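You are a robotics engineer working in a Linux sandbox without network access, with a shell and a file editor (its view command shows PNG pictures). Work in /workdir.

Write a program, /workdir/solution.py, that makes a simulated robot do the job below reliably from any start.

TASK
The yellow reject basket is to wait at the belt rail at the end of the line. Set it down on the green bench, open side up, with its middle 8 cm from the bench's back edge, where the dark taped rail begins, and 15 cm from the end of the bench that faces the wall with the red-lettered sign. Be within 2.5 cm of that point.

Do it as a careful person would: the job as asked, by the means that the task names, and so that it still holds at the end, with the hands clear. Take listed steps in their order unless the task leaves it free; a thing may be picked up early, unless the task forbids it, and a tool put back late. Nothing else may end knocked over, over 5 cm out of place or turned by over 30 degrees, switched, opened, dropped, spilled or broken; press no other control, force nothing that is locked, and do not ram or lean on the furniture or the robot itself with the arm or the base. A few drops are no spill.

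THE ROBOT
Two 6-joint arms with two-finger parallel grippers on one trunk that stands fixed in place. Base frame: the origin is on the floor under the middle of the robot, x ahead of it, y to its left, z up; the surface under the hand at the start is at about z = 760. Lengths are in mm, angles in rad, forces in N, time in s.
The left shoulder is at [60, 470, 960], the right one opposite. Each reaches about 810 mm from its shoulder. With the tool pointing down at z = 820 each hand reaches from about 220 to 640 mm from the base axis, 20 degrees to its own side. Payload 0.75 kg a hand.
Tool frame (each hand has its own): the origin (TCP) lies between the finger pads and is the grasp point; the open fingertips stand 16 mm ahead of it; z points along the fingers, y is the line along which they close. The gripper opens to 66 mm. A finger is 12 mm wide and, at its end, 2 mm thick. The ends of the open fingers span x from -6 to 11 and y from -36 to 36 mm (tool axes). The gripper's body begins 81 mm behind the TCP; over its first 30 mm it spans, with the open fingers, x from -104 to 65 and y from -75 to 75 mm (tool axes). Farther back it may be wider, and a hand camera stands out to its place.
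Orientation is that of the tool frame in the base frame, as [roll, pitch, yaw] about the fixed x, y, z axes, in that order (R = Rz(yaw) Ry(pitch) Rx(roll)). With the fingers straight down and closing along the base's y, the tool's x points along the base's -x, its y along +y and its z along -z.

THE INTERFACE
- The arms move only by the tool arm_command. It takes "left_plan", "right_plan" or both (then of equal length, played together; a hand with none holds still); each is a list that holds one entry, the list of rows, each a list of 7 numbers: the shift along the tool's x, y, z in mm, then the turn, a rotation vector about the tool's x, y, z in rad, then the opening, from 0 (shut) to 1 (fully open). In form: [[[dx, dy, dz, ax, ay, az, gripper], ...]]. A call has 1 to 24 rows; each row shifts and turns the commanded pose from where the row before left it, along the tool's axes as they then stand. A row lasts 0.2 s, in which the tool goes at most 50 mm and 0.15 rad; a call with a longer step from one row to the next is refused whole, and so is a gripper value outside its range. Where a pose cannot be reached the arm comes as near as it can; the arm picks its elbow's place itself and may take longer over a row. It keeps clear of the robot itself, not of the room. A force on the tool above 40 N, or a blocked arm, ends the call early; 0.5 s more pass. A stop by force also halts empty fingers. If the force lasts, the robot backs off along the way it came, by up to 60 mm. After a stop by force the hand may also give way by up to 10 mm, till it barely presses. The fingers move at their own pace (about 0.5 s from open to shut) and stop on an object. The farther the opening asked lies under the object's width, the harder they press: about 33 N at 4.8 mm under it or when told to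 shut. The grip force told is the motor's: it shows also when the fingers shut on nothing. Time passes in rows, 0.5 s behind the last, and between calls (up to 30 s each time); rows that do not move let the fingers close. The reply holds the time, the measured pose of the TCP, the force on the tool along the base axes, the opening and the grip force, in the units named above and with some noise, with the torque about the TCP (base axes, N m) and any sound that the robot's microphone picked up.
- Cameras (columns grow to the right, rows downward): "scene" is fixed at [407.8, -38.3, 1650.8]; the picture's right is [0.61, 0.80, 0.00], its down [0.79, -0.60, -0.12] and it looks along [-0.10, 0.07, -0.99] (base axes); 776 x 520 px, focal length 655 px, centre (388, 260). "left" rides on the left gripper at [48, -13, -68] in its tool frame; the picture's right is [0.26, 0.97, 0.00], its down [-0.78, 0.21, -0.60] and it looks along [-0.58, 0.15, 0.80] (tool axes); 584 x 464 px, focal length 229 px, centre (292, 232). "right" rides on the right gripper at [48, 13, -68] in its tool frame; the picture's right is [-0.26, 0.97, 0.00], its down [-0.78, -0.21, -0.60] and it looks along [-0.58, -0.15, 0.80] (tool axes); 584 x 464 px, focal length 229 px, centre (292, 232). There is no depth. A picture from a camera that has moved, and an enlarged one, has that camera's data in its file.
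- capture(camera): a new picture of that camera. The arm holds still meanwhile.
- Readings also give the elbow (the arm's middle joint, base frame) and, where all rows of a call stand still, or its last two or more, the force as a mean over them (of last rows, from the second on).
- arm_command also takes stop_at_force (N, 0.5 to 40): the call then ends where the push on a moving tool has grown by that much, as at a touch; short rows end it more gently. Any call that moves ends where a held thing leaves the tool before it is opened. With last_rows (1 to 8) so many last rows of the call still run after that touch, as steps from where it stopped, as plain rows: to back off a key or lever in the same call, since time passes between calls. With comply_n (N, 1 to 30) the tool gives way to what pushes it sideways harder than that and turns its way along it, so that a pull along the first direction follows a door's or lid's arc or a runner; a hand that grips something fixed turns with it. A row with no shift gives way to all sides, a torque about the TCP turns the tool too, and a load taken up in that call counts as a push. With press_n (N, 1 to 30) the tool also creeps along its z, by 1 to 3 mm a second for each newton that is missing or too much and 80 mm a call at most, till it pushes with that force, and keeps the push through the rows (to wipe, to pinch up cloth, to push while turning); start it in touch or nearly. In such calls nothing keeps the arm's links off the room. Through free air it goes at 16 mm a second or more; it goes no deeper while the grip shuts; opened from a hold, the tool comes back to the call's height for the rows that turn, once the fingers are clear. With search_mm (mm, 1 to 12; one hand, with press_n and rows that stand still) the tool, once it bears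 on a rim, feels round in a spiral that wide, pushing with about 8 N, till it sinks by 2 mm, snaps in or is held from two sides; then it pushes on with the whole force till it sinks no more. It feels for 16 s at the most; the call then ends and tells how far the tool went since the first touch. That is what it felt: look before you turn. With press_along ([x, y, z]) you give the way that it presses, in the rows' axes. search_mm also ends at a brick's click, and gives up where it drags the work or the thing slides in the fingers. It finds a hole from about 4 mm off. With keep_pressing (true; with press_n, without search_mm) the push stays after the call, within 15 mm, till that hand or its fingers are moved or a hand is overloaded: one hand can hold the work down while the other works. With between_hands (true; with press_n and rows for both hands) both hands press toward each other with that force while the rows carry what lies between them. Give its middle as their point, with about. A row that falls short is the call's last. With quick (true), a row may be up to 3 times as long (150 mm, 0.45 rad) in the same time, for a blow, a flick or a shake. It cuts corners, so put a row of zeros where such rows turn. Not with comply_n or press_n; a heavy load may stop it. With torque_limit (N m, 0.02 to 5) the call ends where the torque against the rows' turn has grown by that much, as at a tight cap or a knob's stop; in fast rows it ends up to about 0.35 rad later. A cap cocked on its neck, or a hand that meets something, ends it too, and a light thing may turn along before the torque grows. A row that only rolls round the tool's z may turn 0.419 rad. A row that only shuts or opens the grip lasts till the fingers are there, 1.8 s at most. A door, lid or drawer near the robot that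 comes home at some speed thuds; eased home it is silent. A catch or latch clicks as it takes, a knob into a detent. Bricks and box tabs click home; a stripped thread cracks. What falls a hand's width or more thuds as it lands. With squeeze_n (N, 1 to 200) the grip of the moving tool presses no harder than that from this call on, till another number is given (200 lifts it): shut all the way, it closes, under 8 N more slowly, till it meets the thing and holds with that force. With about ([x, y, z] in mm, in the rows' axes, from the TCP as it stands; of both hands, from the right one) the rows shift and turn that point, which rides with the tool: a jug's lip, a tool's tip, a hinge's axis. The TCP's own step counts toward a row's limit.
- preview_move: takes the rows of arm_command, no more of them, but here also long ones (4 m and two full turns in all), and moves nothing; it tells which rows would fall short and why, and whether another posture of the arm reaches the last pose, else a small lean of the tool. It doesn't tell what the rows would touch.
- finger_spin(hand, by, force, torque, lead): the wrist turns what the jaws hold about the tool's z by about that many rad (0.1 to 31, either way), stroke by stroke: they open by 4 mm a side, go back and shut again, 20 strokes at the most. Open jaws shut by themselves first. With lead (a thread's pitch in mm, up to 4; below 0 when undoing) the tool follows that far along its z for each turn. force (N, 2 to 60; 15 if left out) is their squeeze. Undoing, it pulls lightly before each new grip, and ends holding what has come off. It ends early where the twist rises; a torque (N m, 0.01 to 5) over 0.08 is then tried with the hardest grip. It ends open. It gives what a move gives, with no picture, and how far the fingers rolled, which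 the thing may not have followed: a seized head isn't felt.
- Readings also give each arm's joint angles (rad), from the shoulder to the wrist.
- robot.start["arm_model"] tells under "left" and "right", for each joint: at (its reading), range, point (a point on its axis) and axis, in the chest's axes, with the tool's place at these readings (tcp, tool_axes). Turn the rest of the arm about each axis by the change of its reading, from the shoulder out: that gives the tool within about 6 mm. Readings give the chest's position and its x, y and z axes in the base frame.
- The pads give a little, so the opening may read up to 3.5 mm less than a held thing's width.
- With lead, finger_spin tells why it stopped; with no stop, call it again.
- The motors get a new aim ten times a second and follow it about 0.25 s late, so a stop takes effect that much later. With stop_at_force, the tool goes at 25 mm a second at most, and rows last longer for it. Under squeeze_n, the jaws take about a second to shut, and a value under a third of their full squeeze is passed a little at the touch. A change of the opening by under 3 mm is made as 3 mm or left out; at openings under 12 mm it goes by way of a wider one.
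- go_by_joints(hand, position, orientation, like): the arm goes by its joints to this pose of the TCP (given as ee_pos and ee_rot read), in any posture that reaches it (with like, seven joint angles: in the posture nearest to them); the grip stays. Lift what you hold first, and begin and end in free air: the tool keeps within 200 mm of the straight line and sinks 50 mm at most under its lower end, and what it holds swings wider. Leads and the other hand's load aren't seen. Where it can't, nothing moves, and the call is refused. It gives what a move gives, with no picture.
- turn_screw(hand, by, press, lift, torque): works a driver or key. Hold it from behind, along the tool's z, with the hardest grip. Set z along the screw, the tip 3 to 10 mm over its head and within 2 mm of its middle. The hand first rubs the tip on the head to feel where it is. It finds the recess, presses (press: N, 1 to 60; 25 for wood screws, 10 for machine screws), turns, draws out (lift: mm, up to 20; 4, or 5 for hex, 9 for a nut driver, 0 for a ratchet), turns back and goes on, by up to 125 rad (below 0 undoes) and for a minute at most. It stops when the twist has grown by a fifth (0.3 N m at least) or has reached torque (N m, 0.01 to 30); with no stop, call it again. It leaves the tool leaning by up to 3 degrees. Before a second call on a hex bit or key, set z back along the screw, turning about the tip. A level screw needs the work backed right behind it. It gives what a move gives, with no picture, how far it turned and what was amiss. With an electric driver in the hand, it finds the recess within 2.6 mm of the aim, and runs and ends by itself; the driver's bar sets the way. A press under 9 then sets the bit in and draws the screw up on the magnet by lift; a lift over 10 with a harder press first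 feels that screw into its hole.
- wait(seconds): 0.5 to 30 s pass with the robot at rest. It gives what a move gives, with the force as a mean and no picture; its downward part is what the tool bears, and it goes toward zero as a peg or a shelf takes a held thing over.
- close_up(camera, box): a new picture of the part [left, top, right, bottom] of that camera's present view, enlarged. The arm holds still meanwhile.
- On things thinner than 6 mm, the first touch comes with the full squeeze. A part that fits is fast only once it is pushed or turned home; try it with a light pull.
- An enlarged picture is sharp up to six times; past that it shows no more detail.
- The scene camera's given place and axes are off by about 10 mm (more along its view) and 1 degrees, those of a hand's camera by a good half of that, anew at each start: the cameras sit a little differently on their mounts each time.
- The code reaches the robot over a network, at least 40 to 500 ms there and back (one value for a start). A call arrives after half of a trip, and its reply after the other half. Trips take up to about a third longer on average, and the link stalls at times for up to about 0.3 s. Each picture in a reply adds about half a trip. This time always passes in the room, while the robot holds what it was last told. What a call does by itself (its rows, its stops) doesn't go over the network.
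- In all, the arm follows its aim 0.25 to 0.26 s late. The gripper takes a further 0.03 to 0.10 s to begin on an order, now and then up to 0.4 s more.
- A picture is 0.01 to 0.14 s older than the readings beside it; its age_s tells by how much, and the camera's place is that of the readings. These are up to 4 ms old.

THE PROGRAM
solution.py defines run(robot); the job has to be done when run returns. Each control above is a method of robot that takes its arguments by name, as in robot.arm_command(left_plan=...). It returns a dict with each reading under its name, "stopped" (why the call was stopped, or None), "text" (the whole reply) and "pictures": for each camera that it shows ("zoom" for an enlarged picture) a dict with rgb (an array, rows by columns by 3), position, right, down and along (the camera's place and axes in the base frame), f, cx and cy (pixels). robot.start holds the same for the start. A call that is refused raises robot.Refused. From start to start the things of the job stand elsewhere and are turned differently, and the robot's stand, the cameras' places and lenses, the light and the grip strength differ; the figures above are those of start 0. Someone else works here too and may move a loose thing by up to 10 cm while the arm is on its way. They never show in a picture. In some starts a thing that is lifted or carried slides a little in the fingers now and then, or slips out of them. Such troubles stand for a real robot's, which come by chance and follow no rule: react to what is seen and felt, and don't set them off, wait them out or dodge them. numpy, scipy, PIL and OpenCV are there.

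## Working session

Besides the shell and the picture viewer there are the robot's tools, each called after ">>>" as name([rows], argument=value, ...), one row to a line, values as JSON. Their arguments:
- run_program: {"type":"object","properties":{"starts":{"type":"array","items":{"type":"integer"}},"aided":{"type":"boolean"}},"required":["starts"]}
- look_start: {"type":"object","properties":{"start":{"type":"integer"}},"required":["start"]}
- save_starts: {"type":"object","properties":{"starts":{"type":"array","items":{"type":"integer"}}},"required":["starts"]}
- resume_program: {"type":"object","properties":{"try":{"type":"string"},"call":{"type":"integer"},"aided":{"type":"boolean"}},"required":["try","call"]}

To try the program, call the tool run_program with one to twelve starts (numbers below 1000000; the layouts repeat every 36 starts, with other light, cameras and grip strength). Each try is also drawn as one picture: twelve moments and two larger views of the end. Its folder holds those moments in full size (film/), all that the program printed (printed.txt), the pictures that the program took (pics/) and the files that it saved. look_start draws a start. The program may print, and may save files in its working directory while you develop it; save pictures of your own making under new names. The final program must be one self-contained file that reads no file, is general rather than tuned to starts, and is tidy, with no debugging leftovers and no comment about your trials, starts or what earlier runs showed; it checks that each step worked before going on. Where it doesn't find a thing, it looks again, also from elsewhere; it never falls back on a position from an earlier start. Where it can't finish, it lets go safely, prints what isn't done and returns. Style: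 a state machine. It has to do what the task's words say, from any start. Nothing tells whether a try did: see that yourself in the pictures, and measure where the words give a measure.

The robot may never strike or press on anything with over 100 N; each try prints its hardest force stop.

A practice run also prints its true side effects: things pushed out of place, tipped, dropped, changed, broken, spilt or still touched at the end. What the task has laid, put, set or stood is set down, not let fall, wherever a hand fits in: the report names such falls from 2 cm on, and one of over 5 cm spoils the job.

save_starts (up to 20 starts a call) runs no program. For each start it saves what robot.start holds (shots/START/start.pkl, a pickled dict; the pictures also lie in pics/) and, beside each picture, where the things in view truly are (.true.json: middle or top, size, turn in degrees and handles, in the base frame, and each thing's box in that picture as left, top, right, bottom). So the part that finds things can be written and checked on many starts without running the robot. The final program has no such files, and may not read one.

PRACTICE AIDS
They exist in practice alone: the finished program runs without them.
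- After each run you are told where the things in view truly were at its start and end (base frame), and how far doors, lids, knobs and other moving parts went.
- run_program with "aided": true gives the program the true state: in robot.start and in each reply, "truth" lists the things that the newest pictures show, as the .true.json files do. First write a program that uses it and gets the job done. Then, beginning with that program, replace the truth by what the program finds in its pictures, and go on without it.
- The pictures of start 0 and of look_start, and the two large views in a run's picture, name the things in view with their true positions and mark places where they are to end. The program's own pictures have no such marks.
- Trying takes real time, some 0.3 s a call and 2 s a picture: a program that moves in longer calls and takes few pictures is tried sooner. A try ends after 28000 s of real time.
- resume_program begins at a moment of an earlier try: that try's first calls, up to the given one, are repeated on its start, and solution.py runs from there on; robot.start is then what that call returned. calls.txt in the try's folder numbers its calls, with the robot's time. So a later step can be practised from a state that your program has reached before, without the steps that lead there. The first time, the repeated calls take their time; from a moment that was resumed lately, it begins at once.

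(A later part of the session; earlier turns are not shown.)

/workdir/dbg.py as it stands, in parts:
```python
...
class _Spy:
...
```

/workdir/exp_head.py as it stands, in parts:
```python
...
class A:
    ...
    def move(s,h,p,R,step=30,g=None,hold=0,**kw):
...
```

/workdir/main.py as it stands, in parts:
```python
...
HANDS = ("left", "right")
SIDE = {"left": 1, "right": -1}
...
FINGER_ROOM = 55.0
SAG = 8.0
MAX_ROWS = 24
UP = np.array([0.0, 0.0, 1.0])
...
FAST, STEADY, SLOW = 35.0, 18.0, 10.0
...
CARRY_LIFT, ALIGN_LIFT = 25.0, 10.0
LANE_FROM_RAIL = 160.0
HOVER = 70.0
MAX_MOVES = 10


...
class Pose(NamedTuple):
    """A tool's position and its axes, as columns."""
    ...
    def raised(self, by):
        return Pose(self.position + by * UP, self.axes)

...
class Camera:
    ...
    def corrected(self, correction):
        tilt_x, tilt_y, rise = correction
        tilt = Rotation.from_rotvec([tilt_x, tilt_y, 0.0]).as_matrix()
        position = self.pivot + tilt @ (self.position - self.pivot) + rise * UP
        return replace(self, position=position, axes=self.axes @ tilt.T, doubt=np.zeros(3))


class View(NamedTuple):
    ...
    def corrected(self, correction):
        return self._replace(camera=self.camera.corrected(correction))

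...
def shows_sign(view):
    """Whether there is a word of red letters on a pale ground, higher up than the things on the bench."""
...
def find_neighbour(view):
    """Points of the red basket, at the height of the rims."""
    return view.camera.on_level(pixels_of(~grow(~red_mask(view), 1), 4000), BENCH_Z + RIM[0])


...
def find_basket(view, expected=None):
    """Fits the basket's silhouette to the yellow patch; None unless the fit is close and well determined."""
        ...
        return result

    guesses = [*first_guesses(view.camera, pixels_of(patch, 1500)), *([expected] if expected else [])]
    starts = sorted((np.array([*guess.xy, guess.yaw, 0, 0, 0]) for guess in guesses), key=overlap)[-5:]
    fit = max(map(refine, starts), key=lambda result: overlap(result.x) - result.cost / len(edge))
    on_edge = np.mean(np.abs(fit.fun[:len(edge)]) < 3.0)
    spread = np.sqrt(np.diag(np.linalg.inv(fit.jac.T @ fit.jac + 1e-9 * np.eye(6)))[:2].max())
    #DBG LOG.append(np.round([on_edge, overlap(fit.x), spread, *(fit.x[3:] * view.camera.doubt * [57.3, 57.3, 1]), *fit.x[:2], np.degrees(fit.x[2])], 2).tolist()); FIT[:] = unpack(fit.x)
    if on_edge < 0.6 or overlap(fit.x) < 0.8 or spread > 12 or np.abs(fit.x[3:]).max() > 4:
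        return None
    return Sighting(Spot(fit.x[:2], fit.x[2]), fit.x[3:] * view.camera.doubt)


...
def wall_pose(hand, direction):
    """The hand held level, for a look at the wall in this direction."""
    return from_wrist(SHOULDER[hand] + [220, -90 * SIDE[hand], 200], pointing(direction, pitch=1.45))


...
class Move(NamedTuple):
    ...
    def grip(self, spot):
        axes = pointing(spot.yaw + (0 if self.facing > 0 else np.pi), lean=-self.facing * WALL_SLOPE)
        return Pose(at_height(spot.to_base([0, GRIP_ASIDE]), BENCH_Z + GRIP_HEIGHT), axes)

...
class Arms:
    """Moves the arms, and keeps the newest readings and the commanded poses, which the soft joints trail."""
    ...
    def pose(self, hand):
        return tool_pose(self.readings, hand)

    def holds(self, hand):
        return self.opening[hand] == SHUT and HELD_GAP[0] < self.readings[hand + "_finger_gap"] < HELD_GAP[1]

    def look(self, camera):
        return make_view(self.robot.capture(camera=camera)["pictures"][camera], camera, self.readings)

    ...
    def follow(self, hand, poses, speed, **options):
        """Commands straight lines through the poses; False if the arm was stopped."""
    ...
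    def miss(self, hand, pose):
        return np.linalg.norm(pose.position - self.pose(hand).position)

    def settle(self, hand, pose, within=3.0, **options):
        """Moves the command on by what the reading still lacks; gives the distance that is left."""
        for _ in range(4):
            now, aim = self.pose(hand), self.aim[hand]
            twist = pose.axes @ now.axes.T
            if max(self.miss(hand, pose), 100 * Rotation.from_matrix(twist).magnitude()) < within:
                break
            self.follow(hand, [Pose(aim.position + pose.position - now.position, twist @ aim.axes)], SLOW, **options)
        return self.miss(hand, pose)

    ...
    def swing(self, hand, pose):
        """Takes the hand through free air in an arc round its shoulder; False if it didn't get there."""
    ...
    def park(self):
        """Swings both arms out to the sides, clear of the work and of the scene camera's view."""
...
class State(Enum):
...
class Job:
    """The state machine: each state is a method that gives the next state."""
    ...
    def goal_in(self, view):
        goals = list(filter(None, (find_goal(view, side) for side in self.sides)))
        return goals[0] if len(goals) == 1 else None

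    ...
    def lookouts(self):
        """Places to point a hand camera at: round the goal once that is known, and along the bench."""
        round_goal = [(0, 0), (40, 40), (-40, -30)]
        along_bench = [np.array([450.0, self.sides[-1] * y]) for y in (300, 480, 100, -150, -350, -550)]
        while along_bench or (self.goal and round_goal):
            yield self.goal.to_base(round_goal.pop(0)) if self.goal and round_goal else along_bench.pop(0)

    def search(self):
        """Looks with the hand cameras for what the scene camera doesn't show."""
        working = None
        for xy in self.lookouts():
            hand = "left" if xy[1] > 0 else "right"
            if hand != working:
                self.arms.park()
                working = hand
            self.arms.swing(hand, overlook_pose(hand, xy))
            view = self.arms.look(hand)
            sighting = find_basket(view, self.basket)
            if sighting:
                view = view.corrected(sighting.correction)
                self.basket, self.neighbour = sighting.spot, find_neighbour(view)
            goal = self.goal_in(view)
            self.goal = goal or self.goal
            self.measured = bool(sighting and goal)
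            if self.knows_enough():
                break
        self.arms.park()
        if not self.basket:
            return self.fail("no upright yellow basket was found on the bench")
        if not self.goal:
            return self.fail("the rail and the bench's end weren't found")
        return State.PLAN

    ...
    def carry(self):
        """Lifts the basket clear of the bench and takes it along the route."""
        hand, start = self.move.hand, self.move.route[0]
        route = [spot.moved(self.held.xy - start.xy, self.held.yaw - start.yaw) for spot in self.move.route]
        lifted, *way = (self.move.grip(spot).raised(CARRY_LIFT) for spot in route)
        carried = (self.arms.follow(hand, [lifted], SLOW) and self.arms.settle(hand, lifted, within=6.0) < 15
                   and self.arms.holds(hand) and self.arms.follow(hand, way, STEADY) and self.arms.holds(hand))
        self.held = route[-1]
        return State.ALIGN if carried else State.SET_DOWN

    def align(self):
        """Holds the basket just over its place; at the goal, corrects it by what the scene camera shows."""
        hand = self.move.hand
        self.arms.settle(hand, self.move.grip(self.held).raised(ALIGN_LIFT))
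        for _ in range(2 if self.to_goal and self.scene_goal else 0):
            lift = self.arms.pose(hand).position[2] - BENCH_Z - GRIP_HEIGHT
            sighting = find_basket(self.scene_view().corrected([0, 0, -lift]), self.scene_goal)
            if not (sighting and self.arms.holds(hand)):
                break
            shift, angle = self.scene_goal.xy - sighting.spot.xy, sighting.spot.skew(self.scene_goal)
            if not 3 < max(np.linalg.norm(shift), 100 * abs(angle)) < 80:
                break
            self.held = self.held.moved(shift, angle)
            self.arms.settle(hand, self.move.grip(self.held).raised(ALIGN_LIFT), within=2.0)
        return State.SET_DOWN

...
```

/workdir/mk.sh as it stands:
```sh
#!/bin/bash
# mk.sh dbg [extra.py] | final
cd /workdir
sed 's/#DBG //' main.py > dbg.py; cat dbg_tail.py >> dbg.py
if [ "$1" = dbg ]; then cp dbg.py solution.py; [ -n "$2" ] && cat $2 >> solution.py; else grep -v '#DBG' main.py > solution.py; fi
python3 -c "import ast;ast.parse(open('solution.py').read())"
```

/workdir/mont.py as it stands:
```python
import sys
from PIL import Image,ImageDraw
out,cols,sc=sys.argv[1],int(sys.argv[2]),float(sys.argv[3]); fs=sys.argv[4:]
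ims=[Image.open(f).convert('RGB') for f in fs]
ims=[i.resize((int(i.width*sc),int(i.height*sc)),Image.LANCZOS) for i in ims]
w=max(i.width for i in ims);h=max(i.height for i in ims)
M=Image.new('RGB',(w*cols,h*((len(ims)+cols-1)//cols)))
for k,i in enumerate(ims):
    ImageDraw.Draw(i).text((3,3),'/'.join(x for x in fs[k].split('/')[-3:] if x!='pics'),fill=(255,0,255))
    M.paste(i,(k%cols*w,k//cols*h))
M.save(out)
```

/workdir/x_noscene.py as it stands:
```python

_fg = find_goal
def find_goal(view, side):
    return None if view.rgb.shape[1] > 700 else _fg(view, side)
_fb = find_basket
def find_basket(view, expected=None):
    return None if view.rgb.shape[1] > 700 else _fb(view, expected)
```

```bash
cd /workdir && sed -n 1,75p runs/019_start29/trace.txt | cut -c1-150
```

```text
FIND_SIGN
   1 3.5 l 14 [225.3, 637.8, 1076.7] F [7.4, 7.0, 3.1] gap 66.1 [([312.0, 310.0, 790.0], -90.0, 0)] 
   2 4.4 l J [223.1, 633.8, 1078.9] F [0.2, 2.8, -8.6] gap 66.1 [([312.0, 310.0, 790.0], -90.0, 0)] 
   3 9.5 r 22 [224.5, -635.6, 1073.0] F [9.2, -8.2, 5.2] gap 66.1 [([312.0, 310.0, 790.0], -90.0, 0)] 
   4 10.4 r J [222.8, -633.4, 1078.4] F [-0.6, -1.1, -8.8] gap 66.1 [([312.0, 310.0, 790.0], -90.0, 0)] 
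   5 13.6 r 12 [378.0, -553.4, 1142.4] F [2.1, -1.1, 6.5] gap 66.1 [([312.0, 310.0, 790.0], -90.0, 0)] 
   6 capture right [([312.0, 310.0, 790.0], -90.0, 0)]
SURVEY
   7 17.1 r 12 [225.0, -632.7, 1083.2] F [-2.1, 2.8, -8.9] gap 66.1 [([312.0, 310.0, 790.0], -90.0, 0)] 
   8 18.0 r J [223.4, -633.4, 1083.5] F [4.1, -2.8, 0.8] gap 66.1 [([312.0, 310.0, 790.0], -90.0, 0)] 
   9 capture scene [([312.0, 310.0, 790.0], -90.0, 0)]
     basket None goal None False
SEARCH
   10 21.4 r 12 [354.2, -342.4, 1147.6] F [-10.3, -4.5, -8.8] gap 66.1 [([312.0, 310.0, 790.0], -90.0, 0)] 
   11 capture right [([312.0, 310.0, 790.0], -90.0, 0)]
   12 23.4 r 4 [377.6, -237.4, 1148.6] F [-11.8, -8.9, -10.9] gap 66.1 [([312.0, 310.0, 790.0], -90.0, 0)] 
   13 capture right [([312.0, 310.0, 790.0], -90.0, 0)]
   14 25.4 r 4 [354.5, -202.2, 1150.9] F [-4.3, -4.5, -4.1] gap 66.1 [([312.0, 310.0, 790.0], -90.0, 0)] 
   15 capture right [([312.0, 310.0, 790.0], -90.0, 0)]
   16 30.8 r 17 [229.8, -634.4, 1082.0] F [9.2, -7.8, 4.6] gap 66.1 [([312.0, 310.0, 790.0], -90.0, 0)] 
   17 31.7 r J [225.8, -634.8, 1083.4] F [9.1, -8.3, 5.4] gap 66.1 [([312.0, 310.0, 790.0], -90.0, 0)] 
     fit ('line', 180, 188)
     fit ('line', 66, 81)
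     fit ('line', 236, 244)
     fit ('line', 84, 84)
     fit [1.0, 0.97, 11.06, 1.79, -8.25, 4.72, 388.24, 341.79, 180.67]
     fit ('line', 302, 313)
     fit ('line', 107, 107)
     basket ([388.0, 342.0], 180.7) goal ([579.0, -150.0], 90.4) True
PLAN
     move left 1 ([388.0, 342.0], 360.7) ([498.0, -1.0], 360.4)
APPROACH
   18 34.0 l 8 [336.4, 430.5, 977.6] F [0.4, 2.3, 6.3] gap 66.1 [([312.0, 310.0, 790.0], -90.0, 0)] 
   19 capture left [([312.0, 310.0, 790.0], -90.0, 0)]
     fit [0.99, 0.99, 2.05, 5.11, 1.5, -2.5, 320.22, 310.68, 4.46]
SURVEY
   20 37.2 l 8 [223.4, 633.3, 1074.7] F [2.3, 2.3, -7.8] gap 66.1 [([312.0, 310.0, 790.0], -90.0, 0)] 
   21 38.1 l J [222.9, 633.3, 1079.0] F [0.7, 2.8, -7.9] gap 66.1 [([312.0, 310.0, 790.0], -90.0, 0)] 
   22 capture scene [([312.0, 310.0, 790.0], -90.0, 0)]
     basket None goal ([579.0, -150.0], 90.4) False
SEARCH
   23 42.5 r 17 [445.2, -235.2, 1155.2] F [-15.6, -8.8, -11.0] gap 66.1 [([312.0, 310.0, 790.0], -90.0, 0)] 
   24 capture right [([312.0, 310.0, 790.0], -90.0, 0)]
   25 44.6 r 4 [359.5, -198.6, 1145.3] F [12.3, 11.9, 9.1] gap 66.1 [([312.0, 310.0, 790.0], -90.0, 0)] 
   26 capture right [([312.0, 310.0, 790.0], -90.0, 0)]
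   27 50.0 r 17 [226.3, -635.8, 1081.5] F [7.9, -7.7, 4.7] gap 66.1 [([312.0, 310.0, 790.0], -90.0, 0)] 
   28 50.9 r J [224.5, -635.2, 1082.0] F [6.4, -8.1, 1.8] gap 66.1 [([312.0, 310.0, 790.0], -90.0, 0)] 
     fit ('line', 199, 213)
     fit ('line', 51, 51)
     fit [1.0, 0.95, 10.64, 1.85, -9.22, 5.83, 394.04, 345.15, 180.39]
     fit ('line', 302, 314)
     fit ('line', 108, 108)
     basket ([394.0, 345.0], 180.4) goal ([589.0, -152.0], 90.4) True
PLAN
     move left 1 ([394.0, 345.0], 360.4) ([508.0, -1.0], 360.4)
APPROACH
   29 53.2 l 8 [342.2, 437.2, 979.5] F [0.1, 2.2, 6.1] gap 66.1 [([312.0, 310.0, 790.0], -90.0, 0)] 
   30 capture left [([312.0, 310.0, 790.0], -90.0, 0)]
     fit [0.99, 0.99, 2.19, 5.34, 1.45, -1.35, 321.53, 311.21, 4.36]
SURVEY
   31 56.5 l 8 [226.1, 631.2, 1078.1] F [1.7, 1.7, -7.7] gap 66.1 [([312.0, 310.0, 790.0], -90.0, 0)] 
   32 57.4 l J [224.8, 632.3, 1079.7] F [2.5, 0.4, -6.0] gap 66.1 [([312.0, 310.0, 790.0], -90.0, 0)] 
   33 capture scene [([312.0, 310.0, 790.0], -90.0, 0)]
     basket None goal ([589.0, -152.0], 90.4) False
SEARCH
   34 61.8 r 17 [451.4, -239.0, 1157.5] F [-14.9, -7.8, -13.7] gap 66.1 [([312.0, 310.0, 790.0], -90.0, 0)] 
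   35 capture right [([312.0, 310.0, 790.0], -90.0, 0)]
   36 63.8 r 4 [361.4, -201.2, 1143.1] F [13.1, 11.3, 8.6] gap 66.1 [([312.0, 310.0, 790.0], -90.0, 0)] 
   37 capture right [([312.0, 310.0, 790.0], -90.0, 0)]
   38 69.1 r 17 [227.2, -635.7, 1084.2] F [9.8, -7.6, 6.0] gap 66.1 [([312.0, 310.0, 790.0], -90.0, 0)] 
   39 70.0 r J [225.5, -635.1, 1083.1] F [9.1, -8.8, 6.3] gap 66.1 [([312.0, 310.0, 790.0], -90.0, 0)] 
     fit ('line', 185, 199)
     fit ('line', 47, 47)
     fit [1.0, 0.94, 11.02, 3.3, -7.08, 6.04, 383.58, 364.44, 180.01]
     fit ('line', 303, 314)
```

```bash
cd /workdir && python3 - <<'E'
import glob,re,ast,collections,numpy as np
D=collections.defaultdict(list)
for f in glob.glob('runs/01[1-9]_*/trace.txt'):
    st=None
    for l in open(f):
        if re.match('[A-Z]',l): st=l.strip()
        m=re.match(r'\s+fit (\[.*\])',l)
        if m: D[st].append(ast.literal_eval(m[1])[:6])
for k,v in D.items():
    v=np.array(v); print(k,len(v),'on_edge',np.percentile(v[:,0],[0,5,50]),'overlap',np.percentile(v[:,1],[0,5,50]),'spread',np.percentile(v[:,2],[50,75,90,100]),'corr',np.abs(v[:,3:]).max(0))
E
```

```text
SURVEY 120 on_edge [0.89 1.   1.  ] overlap [0.95 0.96 0.99] spread [0.165 1.665 1.955 2.62 ] corr [ 0.27  0.18 38.06]
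APPROACH 113 on_edge [0.84  0.886 0.99 ] overlap [0.95 0.96 0.99] spread [0.82 0.98 1.28 2.46] corr [ 6.57  5.1  16.15]
GRASP 76 on_edge [0.72 0.9  1.  ] overlap [0.92 0.95 0.98] spread [0.13 0.17 0.22 0.32] corr [0. 0. 0.]
ALIGN 62 on_edge [0.74   0.7815 1.    ] overlap [0.9  0.93 0.98] spread [0.22  0.25  0.269 0.66 ] corr [0. 0. 0.]
SEARCH 67 on_edge [0.6   0.683 1.   ] overlap [0.12 0.4  0.96] spread [ 6.25 10.97 19.92 41.39] corr [ 6.69  9.42 24.65]
```

```bash
cd /workdir && sed -i 's/or spread > 12 or/or spread > 7 or/' main.py && ./mk.sh dbg x_noscene.py
```

```text
(no output)
```

>>> run_program(starts=[29,50], aided=true)

```text
start 29: the program ran to its end; ended at 57 s after 31 calls; force stops 0; side effects: none; picture: runs/020_start29/film.png
truly, at the start (base frame, mm): yellow reject basket middle [312.0, 310.0, 790.0], turned -90.0 degrees; long green bench middle [374.0, 2199.0, 745.0], turned -90.0 degrees
truly, at the end (base frame, mm): yellow reject basket middle [312.0, 310.0, 790.0], turned -90.0 degrees; long green bench middle [374.0, 2199.0, 745.0], turned -90.0 degrees; wide red basket middle [370.0, 693.0, 791.0], turned -90.0 degrees
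find surv sear give Not done: the yellow basket isn't known to stand at its place by the rail; no upright yellow basket was found on the bench.

start 50: the program ran to its end; ended at 213 s after 114 calls; force stops 0; side effects: none; picture: runs/020_start50/film.png
truly, at the start (base frame, mm): yellow reject basket middle [449.0, 346.0, 790.0], turned -90.0 degrees; long green bench middle [374.0, 2199.0, 745.0], turned -90.0 degrees; wide red basket middle [370.0, 614.0, 791.0], turned -90.0 degrees
truly, at the end (base frame, mm): yellow reject basket middle [467.0, -146.0, 790.0], turned 179.0 degrees; long green bench middle [374.0, 2199.0, 745.0], turned -90.0 degrees; wide red basket middle [370.0, 614.0, 791.0], turned -90.0 degrees
find surv sear plan appr hove rele surv sear plan appr hove gras carr alig set_ rele surv sear plan appr hove gras carr alig set_ rele surv sear plan appr hove gras carr alig set_ rele surv sear plan Done: the basket stands 7 mm from its goal.
```

```bash
cd /workdir && sed -n 13,75p runs/020_start29/trace.txt | cut -c1-150; ls runs/020_start29/pics; python3 mont.py pics/z.png 3 0.8 $(ls runs/020_start29/pics/*_left.png runs/020_start29/pics/*_right.png | tail -n +1 | sort | tail -6)
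```

```text
SEARCH
   10 21.4 r 12 [354.7, -342.3, 1148.0] F [-10.5, -5.3, -9.2] gap 66.1 [([312.0, 310.0, 790.0], -90.0, 0)] 
   11 capture right [([312.0, 310.0, 790.0], -90.0, 0)]
   12 23.4 r 4 [378.4, -237.1, 1149.0] F [-12.2, -8.1, -9.5] gap 66.1 [([312.0, 310.0, 790.0], -90.0, 0)] 
   13 capture right [([312.0, 310.0, 790.0], -90.0, 0)]
   14 25.5 r 4 [355.2, -202.9, 1151.1] F [-7.2, -6.5, -6.9] gap 66.1 [([312.0, 310.0, 790.0], -90.0, 0)] 
   15 capture right [([312.0, 310.0, 790.0], -90.0, 0)]
   16 28.2 r 4 [408.7, -258.6, 1150.1] F [-11.6, -6.5, -9.2] gap 66.1 [([312.0, 310.0, 790.0], -90.0, 0)] 
   17 capture right [([312.0, 310.0, 790.0], -90.0, 0)]
   18 31.0 r 8 [365.5, -476.3, 1145.5] F [12.8, -0.3, 7.4] gap 66.1 [([312.0, 310.0, 790.0], -90.0, 0)] 
   19 capture right [([312.0, 310.0, 790.0], -90.0, 0)]
   20 35.1 r 11 [356.1, -189.7, 1148.0] F [-10.4, -9.9, -10.7] gap 66.1 [([312.0, 310.0, 790.0], -90.0, 0)] 
   21 capture right [([312.0, 310.0, 790.0], -90.0, 0)]
   22 40.3 r 17 [227.6, -634.2, 1083.5] F [8.1, -8.4, 5.8] gap 66.1 [([312.0, 310.0, 790.0], -90.0, 0)] 
   23 41.2 r J [225.8, -635.3, 1083.3] F [10.0, -7.9, 5.3] gap 66.1 [([312.0, 310.0, 790.0], -90.0, 0)] 
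   24 44.9 l 15 [358.0, 228.4, 1149.0] F [-8.6, 8.2, -8.8] gap 66.1 [([312.0, 310.0, 790.0], -90.0, 0)] 
   25 capture left [([312.0, 310.0, 790.0], -90.0, 0)]
   26 48.4 l 8 [365.7, 375.6, 1146.5] F [11.4, -4.6, 7.6] gap 66.1 [([312.0, 310.0, 790.0], -90.0, 0)] 
   27 capture left [([312.0, 310.0, 790.0], -90.0, 0)]
   28 51.9 l 8 [364.7, 532.5, 1145.7] F [12.8, 1.2, 7.8] gap 66.1 [([312.0, 310.0, 790.0], -90.0, 0)] 
   29 capture left [([312.0, 310.0, 790.0], -90.0, 0)]
   30 55.6 l 8 [227.3, 634.2, 1083.3] F [8.2, 8.2, 5.3] gap 66.1 [([312.0, 310.0, 790.0], -90.0, 0)] 
   31 56.5 l J [226.0, 634.8, 1082.6] F [9.8, 7.7, 5.3] gap 66.1 [([312.0, 310.0, 790.0], -90.0, 0)] 
     fit ('line', 179, 188)
     fit ('line', 66, 81)
     fit ('line', 233, 242)
     fit ('line', 83, 83)
     fit [1.0, 0.96, 10.39, 1.89, -7.8, 3.25, 384.21, 339.92, 180.42]
     fit ('line', 262, 272)
     fit ('line', 97, 97)
     fit ('line', 214, 223)
     fit ('line', 67, 67)
     fit [0.63, 0.12, 38.72, 1.69, -1.05, 4.33, 660.54, -79.36, -0.33]
     fit ('line', 109, 111)
     fit ('line', 44, 50)
     fit [1.0, 0.96, 10.28, 1.93, -6.12, 7.14, 372.86, 339.13, 182.16]
     fit ('line', 270, 280)
     fit ('line', 98, 98)
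     fit [1.0, 0.99, 8.74, 4.6, -1.48, 2.18, 302.82, 299.64, 1.56]
     fit ('line', 373, 385)
     fit ('line', 27, 29)
     fit [1.0, 0.98, 12.22, 4.49, 0.92, -2.83, 303.45, 298.36, 1.63]
     fit ('line', 323, 344)
     fit [1.0, 0.98, 10.89, 5.79, 1.26, 1.14, 319.56, 315.19, 1.52]
     fit ('line', 253, 253)
     basket None goal ([480.0, -253.0], 94.1) False
GIVE_UP
000_left.json
000_left.png
000_right.json
000_right.png
000_scene.json
000_scene.png
007_right.json
007_right.png
011_scene.json
011_scene.png
013_right.json
013_right.png
016_right.json
016_right.png
018_right.json
018_right.png
020_right.json
020_right.png
023_right.json
023_right.png
025_right.json
025_right.png
030_left.json
030_left.png
033_left.json
033_left.png
035_left.json
035_left.png
```

View /workdir/pics/z.png

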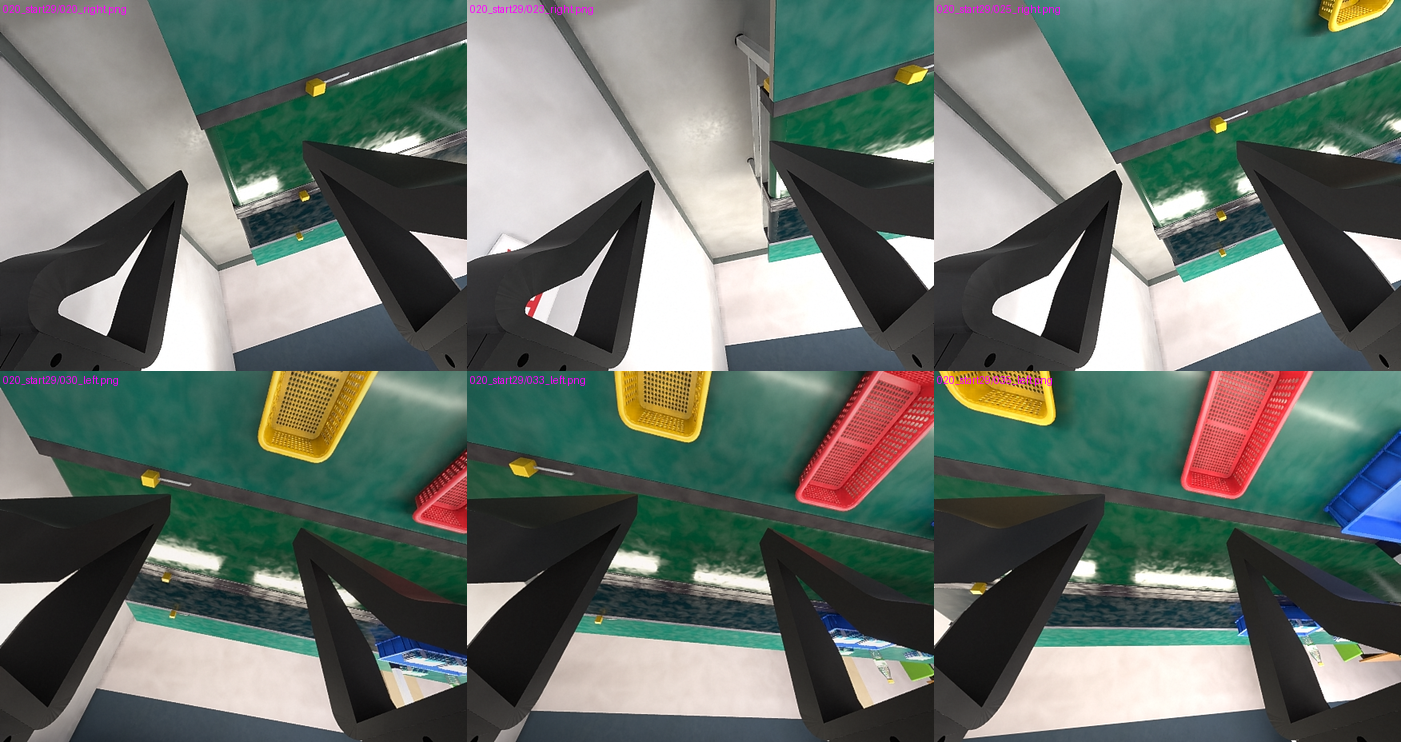

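```bash
cd /workdir && python3 - <<'E'
s=open('main.py').read()
def rep(a,b):
    global s
    assert s.count(a)==1,a
    s=s.replace(a,b)
rep("or spread > 7 or","or spread > 12 or")
rep("np.array([450.0, self.sides[-1] * y]) for y in (300, 480, 100, -150, -350, -550)]","np.array([360.0, self.sides[-1] * y]) for y in (300, 480, 100, -100, -300, -500)]")
rep('''            sighting = find_basket(view, self.basket)
            if sighting:
                view = view.corrected(sighting.correction)
                self.basket, self.neighbour = sighting.spot, find_neighbour(view)
            goal = self.goal_in(view)
            self.goal = goal or self.goal
            self.measured = bool(sighting and goal)
''','''            sighting = find_basket(view, self.basket)
            basket_seen = sighting and np.linalg.norm(sighting.spot.xy - xy) < LOOKOUT_RANGE
            if basket_seen:
                view = view.corrected(sighting.correction)
                self.basket, self.neighbour = sighting.spot, find_neighbour(view)
            goal = self.goal_in(view)
            goal_seen = goal and np.linalg.norm(goal.xy - xy) < LOOKOUT_RANGE
            if goal_seen:
                self.goal = goal
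            self.measured = bool(basket_seen and goal_seen)
''')
rep("HOVER = 70.0\n","HOVER = 70.0\nLOOKOUT_RANGE = 250.0\n")
open('main.py','w').write(s)
E
./mk.sh dbg x_noscene.py
```

```text
(no output)
```

>>> run_program(starts=[29,33,35,21], aided=true)

```text
start 29: the program ran to its end; ended at 288 s after 146 calls; force stops 0; side effects: none; picture: runs/021_start29/film.png
truly, at the start (base frame, mm): yellow reject basket middle [312.0, 310.0, 790.0], turned -90.0 degrees; long green bench middle [374.0, 2199.0, 745.0], turned -90.0 degrees
truly, at the end (base frame, mm): yellow reject basket middle [459.0, -147.0, 790.0], turned 178.0 degrees; long green bench middle [374.0, 2199.0, 745.0], turned -90.0 degrees; wide red basket middle [370.0, 693.0, 791.0], turned -90.0 degrees
find surv sear plan appr hove gras carr alig set_ rele surv sear plan appr hove rele surv sear plan appr hove gras carr alig set_ rele surv sear plan appr hove gras carr alig set_ rele surv sear plan appr hove gras carr alig set_ rele surv sear plan Done: the basket stands 4 mm from its goal.

start 33: the program ran to its end; ended at 263 s after 140 calls; force stops 0; side effects: none; picture: runs/021_start33/film.png
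truly, at the start (base frame, mm): yellow reject basket middle [382.0, 150.0, 790.0], turned -90.0 degrees; long green bench middle [424.0, 1949.0, 745.0], turned -90.0 degrees
truly, at the end (base frame, mm): yellow reject basket middle [518.0, -401.0, 790.0], turned -2.0 degrees; long green bench middle [424.0, 1949.0, 745.0], turned -90.0 degrees; wide red basket middle [420.0, 440.0, 791.0], turned -90.0 degrees
find surv sear plan appr hove rele surv sear plan appr hove gras carr alig set_ rele surv sear plan appr hove gras carr alig set_ rele surv sear plan appr hove gras carr alig set_ rele surv sear plan Done: the basket stands 8 mm from its goal.

start 35: the program ran to its end; ended at 242 s after 132 calls; force stops 0; side effects: none; picture: runs/021_start35/film.png
truly, at the start (base frame, mm): yellow reject basket middle [359.0, 160.0, 790.0], turned -90.0 degrees; long green bench middle [424.0, 2199.0, 745.0], turned -90.0 degrees; wide red basket middle [420.0, 448.0, 791.0], turned -90.0 degrees
truly, at the end (base frame, mm): yellow reject basket middle [518.0, -147.0, 790.0], turned -180.0 degrees; long green bench middle [424.0, 2199.0, 745.0], turned -90.0 degrees; wide red basket middle [420.0, 448.0, 791.0], turned -90.0 degrees
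find surv sear plan appr hove rele surv sear plan appr hove gras carr alig set_ rele surv sear plan appr hove gras carr alig set_ rele surv sear plan appr hove gras carr alig set_ rele surv sear plan Done: the basket stands 9 mm from its goal.

start 21: the program ran to its end; ended at 75 s after 38 calls; force stops 0; side effects: none; picture: runs/021_start21/film.png
truly, at the start (base frame, mm): yellow reject basket middle [450.0, -96.0, 790.0], turned -90.0 degrees; long green bench middle [424.0, 2149.0, 745.0], turned -90.0 degrees; wide red basket middle [420.0, 273.0, 791.0], turned -90.0 degrees
truly, at the end (base frame, mm): yellow reject basket middle [518.0, -204.0, 790.0], turned -180.0 degrees; long green bench middle [424.0, 2149.0, 745.0], turned -90.0 degrees
find surv sear plan appr hove gras carr alig set_ rele surv sear plan Done: the basket stands 10 mm from its goal.
```

```bash
cd /workdir && python3 - <<'E'
s=open('main.py').read()
def rep(a,b):
    global s
    assert s.count(a)==1,a
    s=s.replace(a,b)
rep('''        """Moves the command on by what the reading still lacks; gives the distance that is left."""
        for _ in range(4):
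            now, aim = self.pose(hand), self.aim[hand]
            twist = pose.axes @ now.axes.T
            if max(self.miss(hand, pose), 100 * Rotation.from_matrix(twist).magnitude()) < within:
                break
            self.follow(hand, [Pose(aim.position + pose.position - now.position, twist @ aim.axes)], SLOW, **options)
''','''        """Moves the command on by what the reading lacks, unless the hand is held back; gives the distance left."""
        for _ in range(4):
            now, aim = self.pose(hand), self.aim[hand]
            lack, twist = pose.position - now.position, pose.axes @ now.axes.T
            held_back = (aim.position - now.position) @ lack > MAX_LAG * np.linalg.norm(lack)
            if held_back or max(np.linalg.norm(lack), 100 * Rotation.from_matrix(twist).magnitude()) < within:
                break
            self.follow(hand, [Pose(aim.position + lack, twist @ aim.axes)], SLOW, **options)
''')
rep("SAG = 8.0\n","SAG, MAX_LAG = 8.0, 26.0\n")
rep('''        self.arms.settle(hand, self.move.grip(self.held).raised(ALIGN_LIFT))
        for _ in range(2 if self.to_goal and self.scene_goal else 0):
''','''        hangs_free = self.arms.settle(hand, self.move.grip(self.held).raised(ALIGN_LIFT)) < 8
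        for _ in range(2 if hangs_free and self.to_goal and self.scene_goal else 0):
''')
open('main.py','w').write(s)
E
cat > x_lag.py <<'E'

_settle = Arms.settle
def _dsettle(self, hand, pose, within=3.0, **o):
    now, aim = self.pose(hand), self.aim[hand]; l0 = np.linalg.norm(aim.position - now.position)
    m = _settle(self, hand, pose, within, **o)
    now, aim = self.pose(hand), self.aim[hand]
    print('      LAG', round(l0), round(np.linalg.norm(aim.position - now.position)), 'miss', round(m, 1), within, file=self.robot.out)
    return m
Arms.settle = _dsettle
E
cat x_lag.py > x_slip.py; cat >> x_slip.py <<'E'

_ac = _Spy.arm_command
_N = [0]
def _slip(s, **k):
    key = 'left_plan' if 'left_plan' in k else 'right_plan'
    rows = k[key][0]
    if s.state == 'CARRY' and len(rows) >= 12 and _N[0] < 2:
        _N[0] += 1
        _ac(s, **{key: [rows[:6]]})
        if _N[0] == 1:
            print('(SLIDE)', end=' ')
            _ac(s, **{key: [[[0] * 6 + [0.25]] * 3 + [[0] * 7] * 3]})
        else:
            print('(LOST)', end=' ')
            _ac(s, **{key: [[[0] * 6 + [0.3]] * 3 + [[0, 0, -20, 0, 0, 0, 0.3]] * 3 + [[0] * 7] * 3 + [[0, 0, 20, 0, 0, 0, 0]] * 3]})
        k[key] = [rows[6:]]
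    return _ac(s, **k)
_Spy.arm_command = _slip
E
./mk.sh dbg x_slip.py
```

```text
(no output)
```

>>> run_program(starts=[21,9,33,6,24,10], aided=true)

```text
start 21: the program ran to its end; ended at 63 s after 34 calls; force stops 0; side effects: none; picture: runs/022_start21/film.png
truly, at the start (base frame, mm): yellow reject basket middle [450.0, -96.0, 790.0], turned -90.0 degrees; long green bench middle [424.0, 2149.0, 745.0], turned -90.0 degrees; wide red basket middle [420.0, 273.0, 791.0], turned -90.0 degrees
truly, at the end (base frame, mm): yellow reject basket middle [521.0, -194.0, 790.0], turned 179.0 degrees; long green bench middle [424.0, 2149.0, 745.0], turned -90.0 degrees
find surv plan appr hove gras carr (SLIDE) alig set_ rele surv plan Done: the basket stands 6 mm from its goal.

start 9: the program ran to its end; ended at 84 s after 47 calls; force stops 0; side effects: none; picture: runs/022_start9/film.png
truly, at the start (base frame, mm): yellow reject basket middle [399.0, -11.0, 790.0], turned -90.0 degrees; long green bench middle [374.0, 2149.0, 745.0], turned -90.0 degrees; wide red basket middle [370.0, 318.0, 791.0], turned -90.0 degrees
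truly, at the end (base frame, mm): yellow reject basket middle [470.0, -199.0, 790.0], turned 179.0 degrees; long green bench middle [374.0, 2149.0, 745.0], turned -90.0 degrees
find surv plan appr hove rele surv plan appr hove gras carr (SLIDE) alig set_ rele surv plan Done: the basket stands 2 mm from its goal.

start 33: the program ran to its end; ended at 142 s after 77 calls; force stops 0; side effects: none; picture: runs/022_start33/film.png
truly, at the start (base frame, mm): yellow reject basket middle [382.0, 150.0, 790.0], turned -90.0 degrees; long green bench middle [424.0, 1949.0, 745.0], turned -90.0 degrees
truly, at the end (base frame, mm): yellow reject basket middle [518.0, -400.0, 790.0], turned 179.0 degrees; long green bench middle [424.0, 1949.0, 745.0], turned -90.0 degrees; wide red basket middle [420.0, 440.0, 791.0], turned -90.0 degrees
find surv plan appr hove gras carr (SLIDE) alig set_ rele surv plan appr hove gras carr (LOST) set_ rele surv plan appr hove gras carr alig set_ rele surv plan Done: the basket stands 2 mm from its goal.

start 6: the program ran to its end; ended at 170 s after 87 calls; force stops 0; side effects: none; picture: runs/022_start6/film.png
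truly, at the start (base frame, mm): yellow reject basket middle [343.0, 256.0, 790.0], turned -90.0 degrees; long green bench middle [374.0, 2149.0, 745.0], turned -90.0 degrees; wide red basket middle [413.0, 450.0, 791.0], turned -90.0 degrees
truly, at the end (base frame, mm): yellow reject basket middle [470.0, -200.0, 790.0], turned 179.0 degrees; long green bench middle [374.0, 2149.0, 745.0], turned -90.0 degrees; wide red basket middle [413.0, 450.0, 791.0], turned -90.0 degrees
find surv plan appr hove gras carr (SLIDE) (LOST) set_ rele surv plan appr hove gras carr alig set_ rele surv plan appr hove gras carr alig set_ rele surv plan Done: the basket stands 2 mm from its goal.

start 24: the program ran to its end; ended at 156 s after 84 calls; force stops 0; side effects: none; picture: runs/022_start24/film.png
truly, at the start (base frame, mm): yellow reject basket middle [446.0, 260.0, 790.0], turned -90.0 degrees; long green bench middle [374.0, 2099.0, 745.0], turned -90.0 degrees; wide red basket middle [370.0, 522.0, 791.0], turned -90.0 degrees
truly, at the end (base frame, mm): yellow reject basket middle [466.0, -253.0, 790.0], turned -179.0 degrees; long green bench middle [374.0, 2099.0, 745.0], turned -90.0 degrees; wide red basket middle [370.0, 522.0, 791.0], turned -90.0 degrees
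find surv plan appr hove gras carr (SLIDE) alig set_ rele surv plan appr hove gras carr (LOST) set_ rele surv plan appr hove gras carr alig set_ rele surv plan Done: the basket stands 3 mm from its goal.

start 10: the program ran to its end; ended at 69 s after 40 calls; force stops 0; side effects: none; picture: runs/022_start10/film.png
truly, at the start (base frame, mm): yellow reject basket middle [320.0, 35.0, 790.0], turned -90.0 degrees; long green bench middle [374.0, 2199.0, 745.0], turned -90.0 degrees; wide red basket middle [370.0, 345.0, 791.0], turned -90.0 degrees
truly, at the end (base frame, mm): yellow reject basket middle [471.0, -147.0, 790.0], turned 179.0 degrees; long green bench middle [374.0, 2199.0, 745.0], turned -90.0 degrees; wide red basket middle [370.0, 345.0, 791.0], turned -90.0 degrees
find surv plan appr hove gras carr (SLIDE) alig set_ rele surv plan Done: the basket stands 6 mm from its goal.
```

```bash
cd /workdir && for s in 33 24; do awk '/^CARRY/{p=1} /^SURVEY/{p=0} p' runs/022_start$s/trace.txt | cut -c1-140 | head -48; echo; done; grep -h LAG runs/022_*/trace.txt | awk '{print $3}' | sort -n | uniq -c | tr '\n' ' '
```

```text
CARRY
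   20 35.5 l 3 [374.7, 220.6, 811.9] F [-2.9, 1.5, -9.7] gap 5.8 [([371.0, 159.0, 800.0], -91.0, 3)] 
   21 36.6 l 2 [381.2, 215.5, 822.2] F [-2.9, 0.3, -8.2] gap 5.8 [([378.0, 154.0, 811.0], -91.0, 2)] 
      LAG 15 16 miss 2.1 6.0
   22 38.5 l 6 [433.2, 180.8, 824.4] F [-14.2, 10.2, 1.3] gap 5.8 [([430.0, 118.0, 814.0], -91.0, 2)] 
   23 40.8 l 6 [433.2, 180.2, 824.2] F [-13.4, 9.2, 1.2] gap 10.5 [([430.0, 113.0, 793.0], -91.0, 3)] 
   24 43.5 l 10 [435.7, 66.4, 822.7] F [-16.1, 15.6, 2.5] gap 10.2 [([432.0, -4.0, 793.0], -90.0, 3)] 
ALIGN
   25 44.5 l 2 [437.2, 61.2, 815.6] F [-7.1, 10.3, 10.1] gap 10.2 [([433.0, -10.0, 790.0], -91.0, 0)] 
   26 45.7 l 1 [438.7, 59.0, 815.0] F [5.0, -0.5, 18.0] gap 10.0 [([434.0, -12.0, 790.0], -91.0, 0)] 
   27 46.7 l 1 [439.0, 58.5, 813.6] F [8.4, -4.5, 17.9] gap 9.5 [([434.0, -12.0, 790.0], -91.0, 0)] 
   28 47.6 l 1 [438.9, 59.1, 813.0] F [-1.1, 2.1, 14.7] gap 9.5 [([434.0, -12.0, 791.0], -91.0, 1)] 
      LAG 5 27 miss 6.3 3.0
SET_DOWN
   29 51.3 l 15 [438.5, 61.2, 812.1] F [2.0, -0.3, 11.7] gap 9.5 [([434.0, -10.0, 792.0], -91.0, 3)] 
RELEASE
   30 53.0 l 4 [431.9, 63.9, 799.5] F [1.8, -2.1, 3.1] gap 39.5 [([434.0, -12.0, 790.0], -91.0, 0)] 
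   31 55.1 l 7 [424.0, 100.9, 877.4] F [-2.6, 1.0, -7.5] gap 39.5 [([433.0, -7.0, 790.0], -91.0, 0)] 
CARRY
   45 79.3 r 3 [425.0, -75.2, 802.1] F [-0.8, -1.8, -9.1] gap 6.0 [([427.0, -15.0, 793.0], -92.0, 2)] 
   46 80.6 r 3 [430.7, -69.7, 819.9] F [-1.9, 0.2, -9.9] gap 6.0 [([433.0, -10.0, 813.0], -92.0, 0)] 
      LAG 23 27 miss 3.7 6.0
   47 82.5 r 6 [413.8, -133.5, 809.0] F [14.0, 11.3, -6.4] gap 6.0 [([431.0, -76.0, 799.0], -107.0, 2)] 
   48 86.0 r 12 [416.6, -136.7, 825.7] F [-8.4, -7.8, 4.0] gap 0.0 [([427.0, -88.0, 790.0], -106.0, 0)] 
   49 90.3 r 18 [370.3, -374.3, 821.9] F [11.3, 4.8, -6.1] gap 0.0 [([384.0, -317.0, 801.0], -119.0, 14)] 
   50 92.4 r 7 [447.1, -401.5, 827.6] F [-13.2, -1.4, 0.6] gap 0.0 [([387.0, -334.0, 790.0], -118.0, 0)] 
SET_DOWN
RELEASE
   51 94.5 r 4 [448.3, -401.1, 827.9] F [-2.3, -0.4, 0.1] gap 40.0 [([390.0, -338.0, 790.0], -116.0, 0)] 
   52 96.8 r 8 [408.6, -403.0, 936.2] F [0.8, -0.9, -9.6] gap 40.0 [([390.0, -338.0, 790.0], -116.0, 0)] 
CARRY
   66 116.7 r 4 [355.4, -395.4, 818.5] F [-2.4, -0.4, -12.2] gap 5.8 [([380.0, -342.0, 810.0], -117.0, 2)] 
   67 117.9 r 2 [363.3, -393.9, 823.0] F [-0.2, -0.9, -8.6] gap 5.8 [([388.0, -340.0, 815.0], -117.0, 0)] 
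      LAG 10 11 miss 1.3 6.0
   68 123.4 r 24 [448.7, -401.3, 827.6] F [-13.0, -1.8, 1.8] gap 5.8 [([508.0, -399.0, 816.0], 179.0, 3)] 
ALIGN
   69 124.7 r 3 [454.1, -401.3, 807.8] F [-10.9, -2.3, 5.5] gap 5.8 [([513.0, -400.0, 796.0], 179.0, 3)] 
      LAG 8 8 miss 0.9 3.0
   70 capture scene [([513.0, -400.0, 796.0], 179.0, 3)]
     fit [1.0, 0.99, 0.25, 0.0, 0.0, 0.0, 496.08, -398.53, 88.25]
SET_DOWN
   71 129.0 r 15 [457.7, -400.4, 799.1] F [-9.4, -1.8, 11.8] gap 5.8 [([517.0, -400.0, 790.0], 179.0, 0)] 
   72 132.7 r 15 [457.9, -400.4, 799.1] F [-13.1, -1.5, 11.1] gap 5.8 [([518.0, -400.0, 790.0], 179.0, 0)] 
RELEASE
   73 135.2 r 4 [458.2, -400.9, 799.2] F [0.7, -1.3, 0.4] gap 39.8 [([518.0, -400.0, 790.0], 179.0, 0)] 
   74 137.2 r 7 [419.5, -402.5, 899.0] F [4.0, -0.4, -8.3] gap 39.8 [([518.0, -400.0, 790.0], 179.0, 0)] 

CARRY
   20 36.0 l 4 [436.8, 320.8, 810.8] F [-2.7, 1.6, -9.8] gap 5.1 [([437.0, 263.0, 801.0], -91.0, 3)] 
   21 37.3 l 2 [445.6, 317.8, 823.2] F [-1.1, 0.8, -8.4] gap 5.1 [([446.0, 260.0, 814.0], -91.0, 2)] 
      LAG 16 16 miss 0.7 6.0
   22 39.2 l 6 [379.2, 289.8, 820.6] F [-5.3, 2.6, -4.2] gap 5.1 [([379.0, 231.0, 811.0], -91.0, 2)] 
   23 42.2 l 6 [379.3, 289.5, 820.7] F [3.8, -1.3, 0.5] gap 9.0 [([377.0, 226.0, 792.0], -91.0, 3)] 
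   24 46.0 l 15 [386.4, 66.9, 825.7] F [-13.5, 14.7, 2.5] gap 8.6 [([383.0, 1.0, 796.0], -91.0, 6)] 
ALIGN
   25 47.3 l 2 [388.8, 61.3, 812.6] F [-6.1, 9.4, 6.6] gap 9.0 [([385.0, -7.0, 790.0], -92.0, 0)] 
   26 48.2 l 1 [389.7, 59.8, 812.3] F [-2.7, 4.9, 11.0] gap 9.0 [([385.0, -9.0, 790.0], -92.0, 0)] 
   27 49.2 l 1 [389.8, 59.7, 812.4] F [-5.0, 8.7, 13.6] gap 9.0 [([385.0, -9.0, 790.0], -92.0, 0)] 
   28 50.1 l 1 [389.8, 59.7, 812.4] F [0.4, 2.4, 15.4] gap 9.0 [([385.0, -9.0, 790.0], -92.0, 0)] 
      LAG 6 21 miss 5.3 3.0
SET_DOWN
   29 53.8 l 15 [389.5, 59.8, 812.4] F [-2.8, 5.2, 9.8] gap 9.0 [([385.0, -9.0, 790.0], -92.0, 0)] 
RELEASE
   30 55.6 l 4 [385.4, 62.1, 802.8] F [1.7, -2.0, 5.2] gap 39.7 [([385.0, -9.0, 790.0], -92.0, 0)] 
   31 57.7 l 7 [379.3, 101.4, 885.7] F [-0.8, 0.5, -8.8] gap 39.7 [([385.0, -8.0, 790.0], -92.0, 0)] 
CARRY
   45 82.2 r 3 [373.5, -70.0, 807.1] F [0.4, 1.3, -8.7] gap 5.8 [([379.0, -16.0, 795.0], -92.0, 4)] 
   46 83.3 r 2 [376.8, -66.1, 817.4] F [1.9, 3.4, -7.1] gap 5.8 [([383.0, -13.0, 806.0], -93.0, 3)] 
   47 84.2 r 1 [380.7, -63.0, 823.6] F [6.3, 7.0, -7.6] gap 5.8 [([387.0, -9.0, 813.0], -93.0, 2)] 
      LAG 18 23 miss 1.9 6.0
   48 86.2 r 6 [361.9, -104.3, 809.4] F [11.6, 13.6, -7.7] gap 5.8 [([382.0, -54.0, 795.0], -107.0, 5)] 
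   49 89.5 r 12 [363.9, -106.1, 828.8] F [-8.8, -9.8, 4.2] gap 0.0 [([381.0, -53.0, 792.0], -109.0, 2)] 
   50 93.8 r 18 [323.3, -232.2, 819.0] F [8.2, 10.2, -9.0] gap 0.0 [([381.0, -57.0, 790.0], -110.0, 0)] 
   51 96.0 r 7 [400.7, -246.0, 827.0] F [-11.4, -8.0, 1.5] gap 0.0 [([381.0, -57.0, 790.0], -110.0, 0)] 
SET_DOWN
RELEASE
   52 97.7 r 4 [401.8, -246.3, 827.2] F [-11.0, -8.1, 2.3] gap 40.0 [([381.0, -57.0, 790.0], -110.0, 0)] 
   53 99.8 r 7 [365.1, -248.2, 932.6] F [1.3, -0.8, -9.7] gap 40.0 [([381.0, -57.0, 790.0], -110.0, 0)] 
CARRY
   67 123.7 r 3 [349.5, -115.5, 808.2] F [-0.1, -0.4, -9.3] gap 5.4 [([374.0, -67.0, 795.0], -110.0, 4)] 
   68 124.8 r 2 [354.7, -110.8, 819.9] F [0.0, -1.2, -11.0] gap 5.4 [([380.0, -63.0, 807.0], -111.0, 4)] 
      LAG 18 21 miss 4.1 6.0
   69 130.3 r 24 [366.7, -245.5, 827.7] F [-9.6, -8.9, 2.9] gap 5.4 [([428.0, -257.0, 815.0], 178.0, 5)] 
   70 131.5 r 2 [397.8, -246.1, 827.1] F [-11.6, -8.7, 0.9] gap 5.4 [([458.0, -257.0, 814.0], 179.0, 5)] 
ALIGN
   71 132.8 r 3 [403.8, -243.8, 809.0] F [-11.4, -7.9, 5.8] gap 5.4 [([465.0, -256.0, 797.0], 178.0, 4)] 
      LAG 8 8 miss 1.0 3.0
   72 capture scene [([465.0, -255.0, 797.0], 178.0, 4)]
   73 134.9 r 2 [407.0, -241.5, 808.1] F [-5.1, -4.3, 4.6] gap 5.4 [([468.0, -251.0, 796.0], -180.0, 4)] 
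   74 135.9 r 1 [407.0, -242.0, 807.5] F [6.5, 6.3, 2.1] gap 5.4 [([468.0, -251.0, 796.0], -179.0, 3)] 
   75 136.8 r 1 [405.2, -243.1, 806.1] F [9.9, 7.6, -3.2] gap 5.4 [([467.0, -252.0, 795.0], -180.0, 3)] 
   76 137.8 r 1 [404.4, -243.8, 805.5] F [12.2, 7.5, -4.4] gap 5.4 [([466.0, -253.0, 795.0], -179.0, 3)] 
      LAG 8 2 miss 2.6 2.0
   77 capture scene [([466.0, -253.0, 795.0], -179.0, 3)]
     fit [0.93, 0.97, 0.19, 0.0, 0.0, 0.0, 462.67, -256.66, 87.8]

      1 1       7 2       3 3       3 4       8 5      26 6      28 7       9 8       5 9       1 10       3 11       1 13       3 14       2 15       2 16       1 20       2 21       1 23       3 24       1 26       2 27 
```

```bash
cd /workdir && python3 - <<'E'
s=open('main.py').read()
def rep(a,b):
    global s
    assert s.count(a)==1,a
    s=s.replace(a,b)
rep('''    def settle(self, hand, pose''','''    def lag(self, hand):
        return self.aim[hand].position - self.pose(hand).position

    def settle(self, hand, pose''')
rep('''        for _ in range(4):
            now, aim = self.pose(hand), self.aim[hand]
            lack, twist = pose.position - now.position, pose.axes @ now.axes.T
            held_back = (aim.position - now.position) @ lack > MAX_LAG * np.linalg.norm(lack)
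''','''        first_lag = self.lag(hand)
        for _ in range(4):
            now, aim = self.pose(hand), self.aim[hand]
            lack, twist = pose.position - now.position, pose.axes @ now.axes.T
            held_back = np.linalg.norm(self.lag(hand) - first_lag) > JOINT_PLAY
''')
rep("SAG, MAX_LAG = 8.0, 26.0\n","SAG, JOINT_PLAY = 8.0, 26.0\n")
rep('''        carried = (self.arms.follow(hand, [lifted], SLOW) and self.arms.settle(hand, lifted, within=6.0) < 15
                   and self.arms.holds(hand) and self.arms.follow(hand, way, STEADY) and self.arms.holds(hand))
        self.held = route[-1]
''','''        carried = self.arms.follow(hand, [lifted], SLOW) and self.arms.settle(hand, lifted, within=6.0) < 15
        for pose in way:
            carried = carried and self.arms.holds(hand) and self.arms.follow(hand, [pose], STEADY)
        self.held = route[-1]
''')
rep("        return State.ALIGN if carried else State.SET_DOWN","        return State.ALIGN if carried and self.arms.holds(hand) else State.SET_DOWN")
open('main.py','w').write(s)
E
cat > x_lag.py <<'E'

_settle = Arms.settle
def _dsettle(self, hand, pose, within=3.0, **o):
    l0 = self.lag(hand)
    m = _settle(self, hand, pose, within, **o)
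    print('      LAG', self.robot.state, round(np.linalg.norm(self.lag(hand) - l0)), 'miss', round(m, 1), within, self.lag(hand).round(), file=self.robot.out)
    return m
Arms.settle = _dsettle
E
cat > x_sign.py <<'E'

def _sign(self):
    self.arms.park()
    for direction, hand in product((1.05, 1.75), reversed(HANDS)):
        ok = self.arms.swing(hand, wall_pose(hand, SIDE[hand] * direction))
        print(hand, direction, ok, shows_sign(self.arms.look(hand)), end=' | ')
    print(self.arms.park())
    return State.DONE
Job.find_sign = _sign
E
./mk.sh dbg x_sign.py
```

```text
(no output)
```

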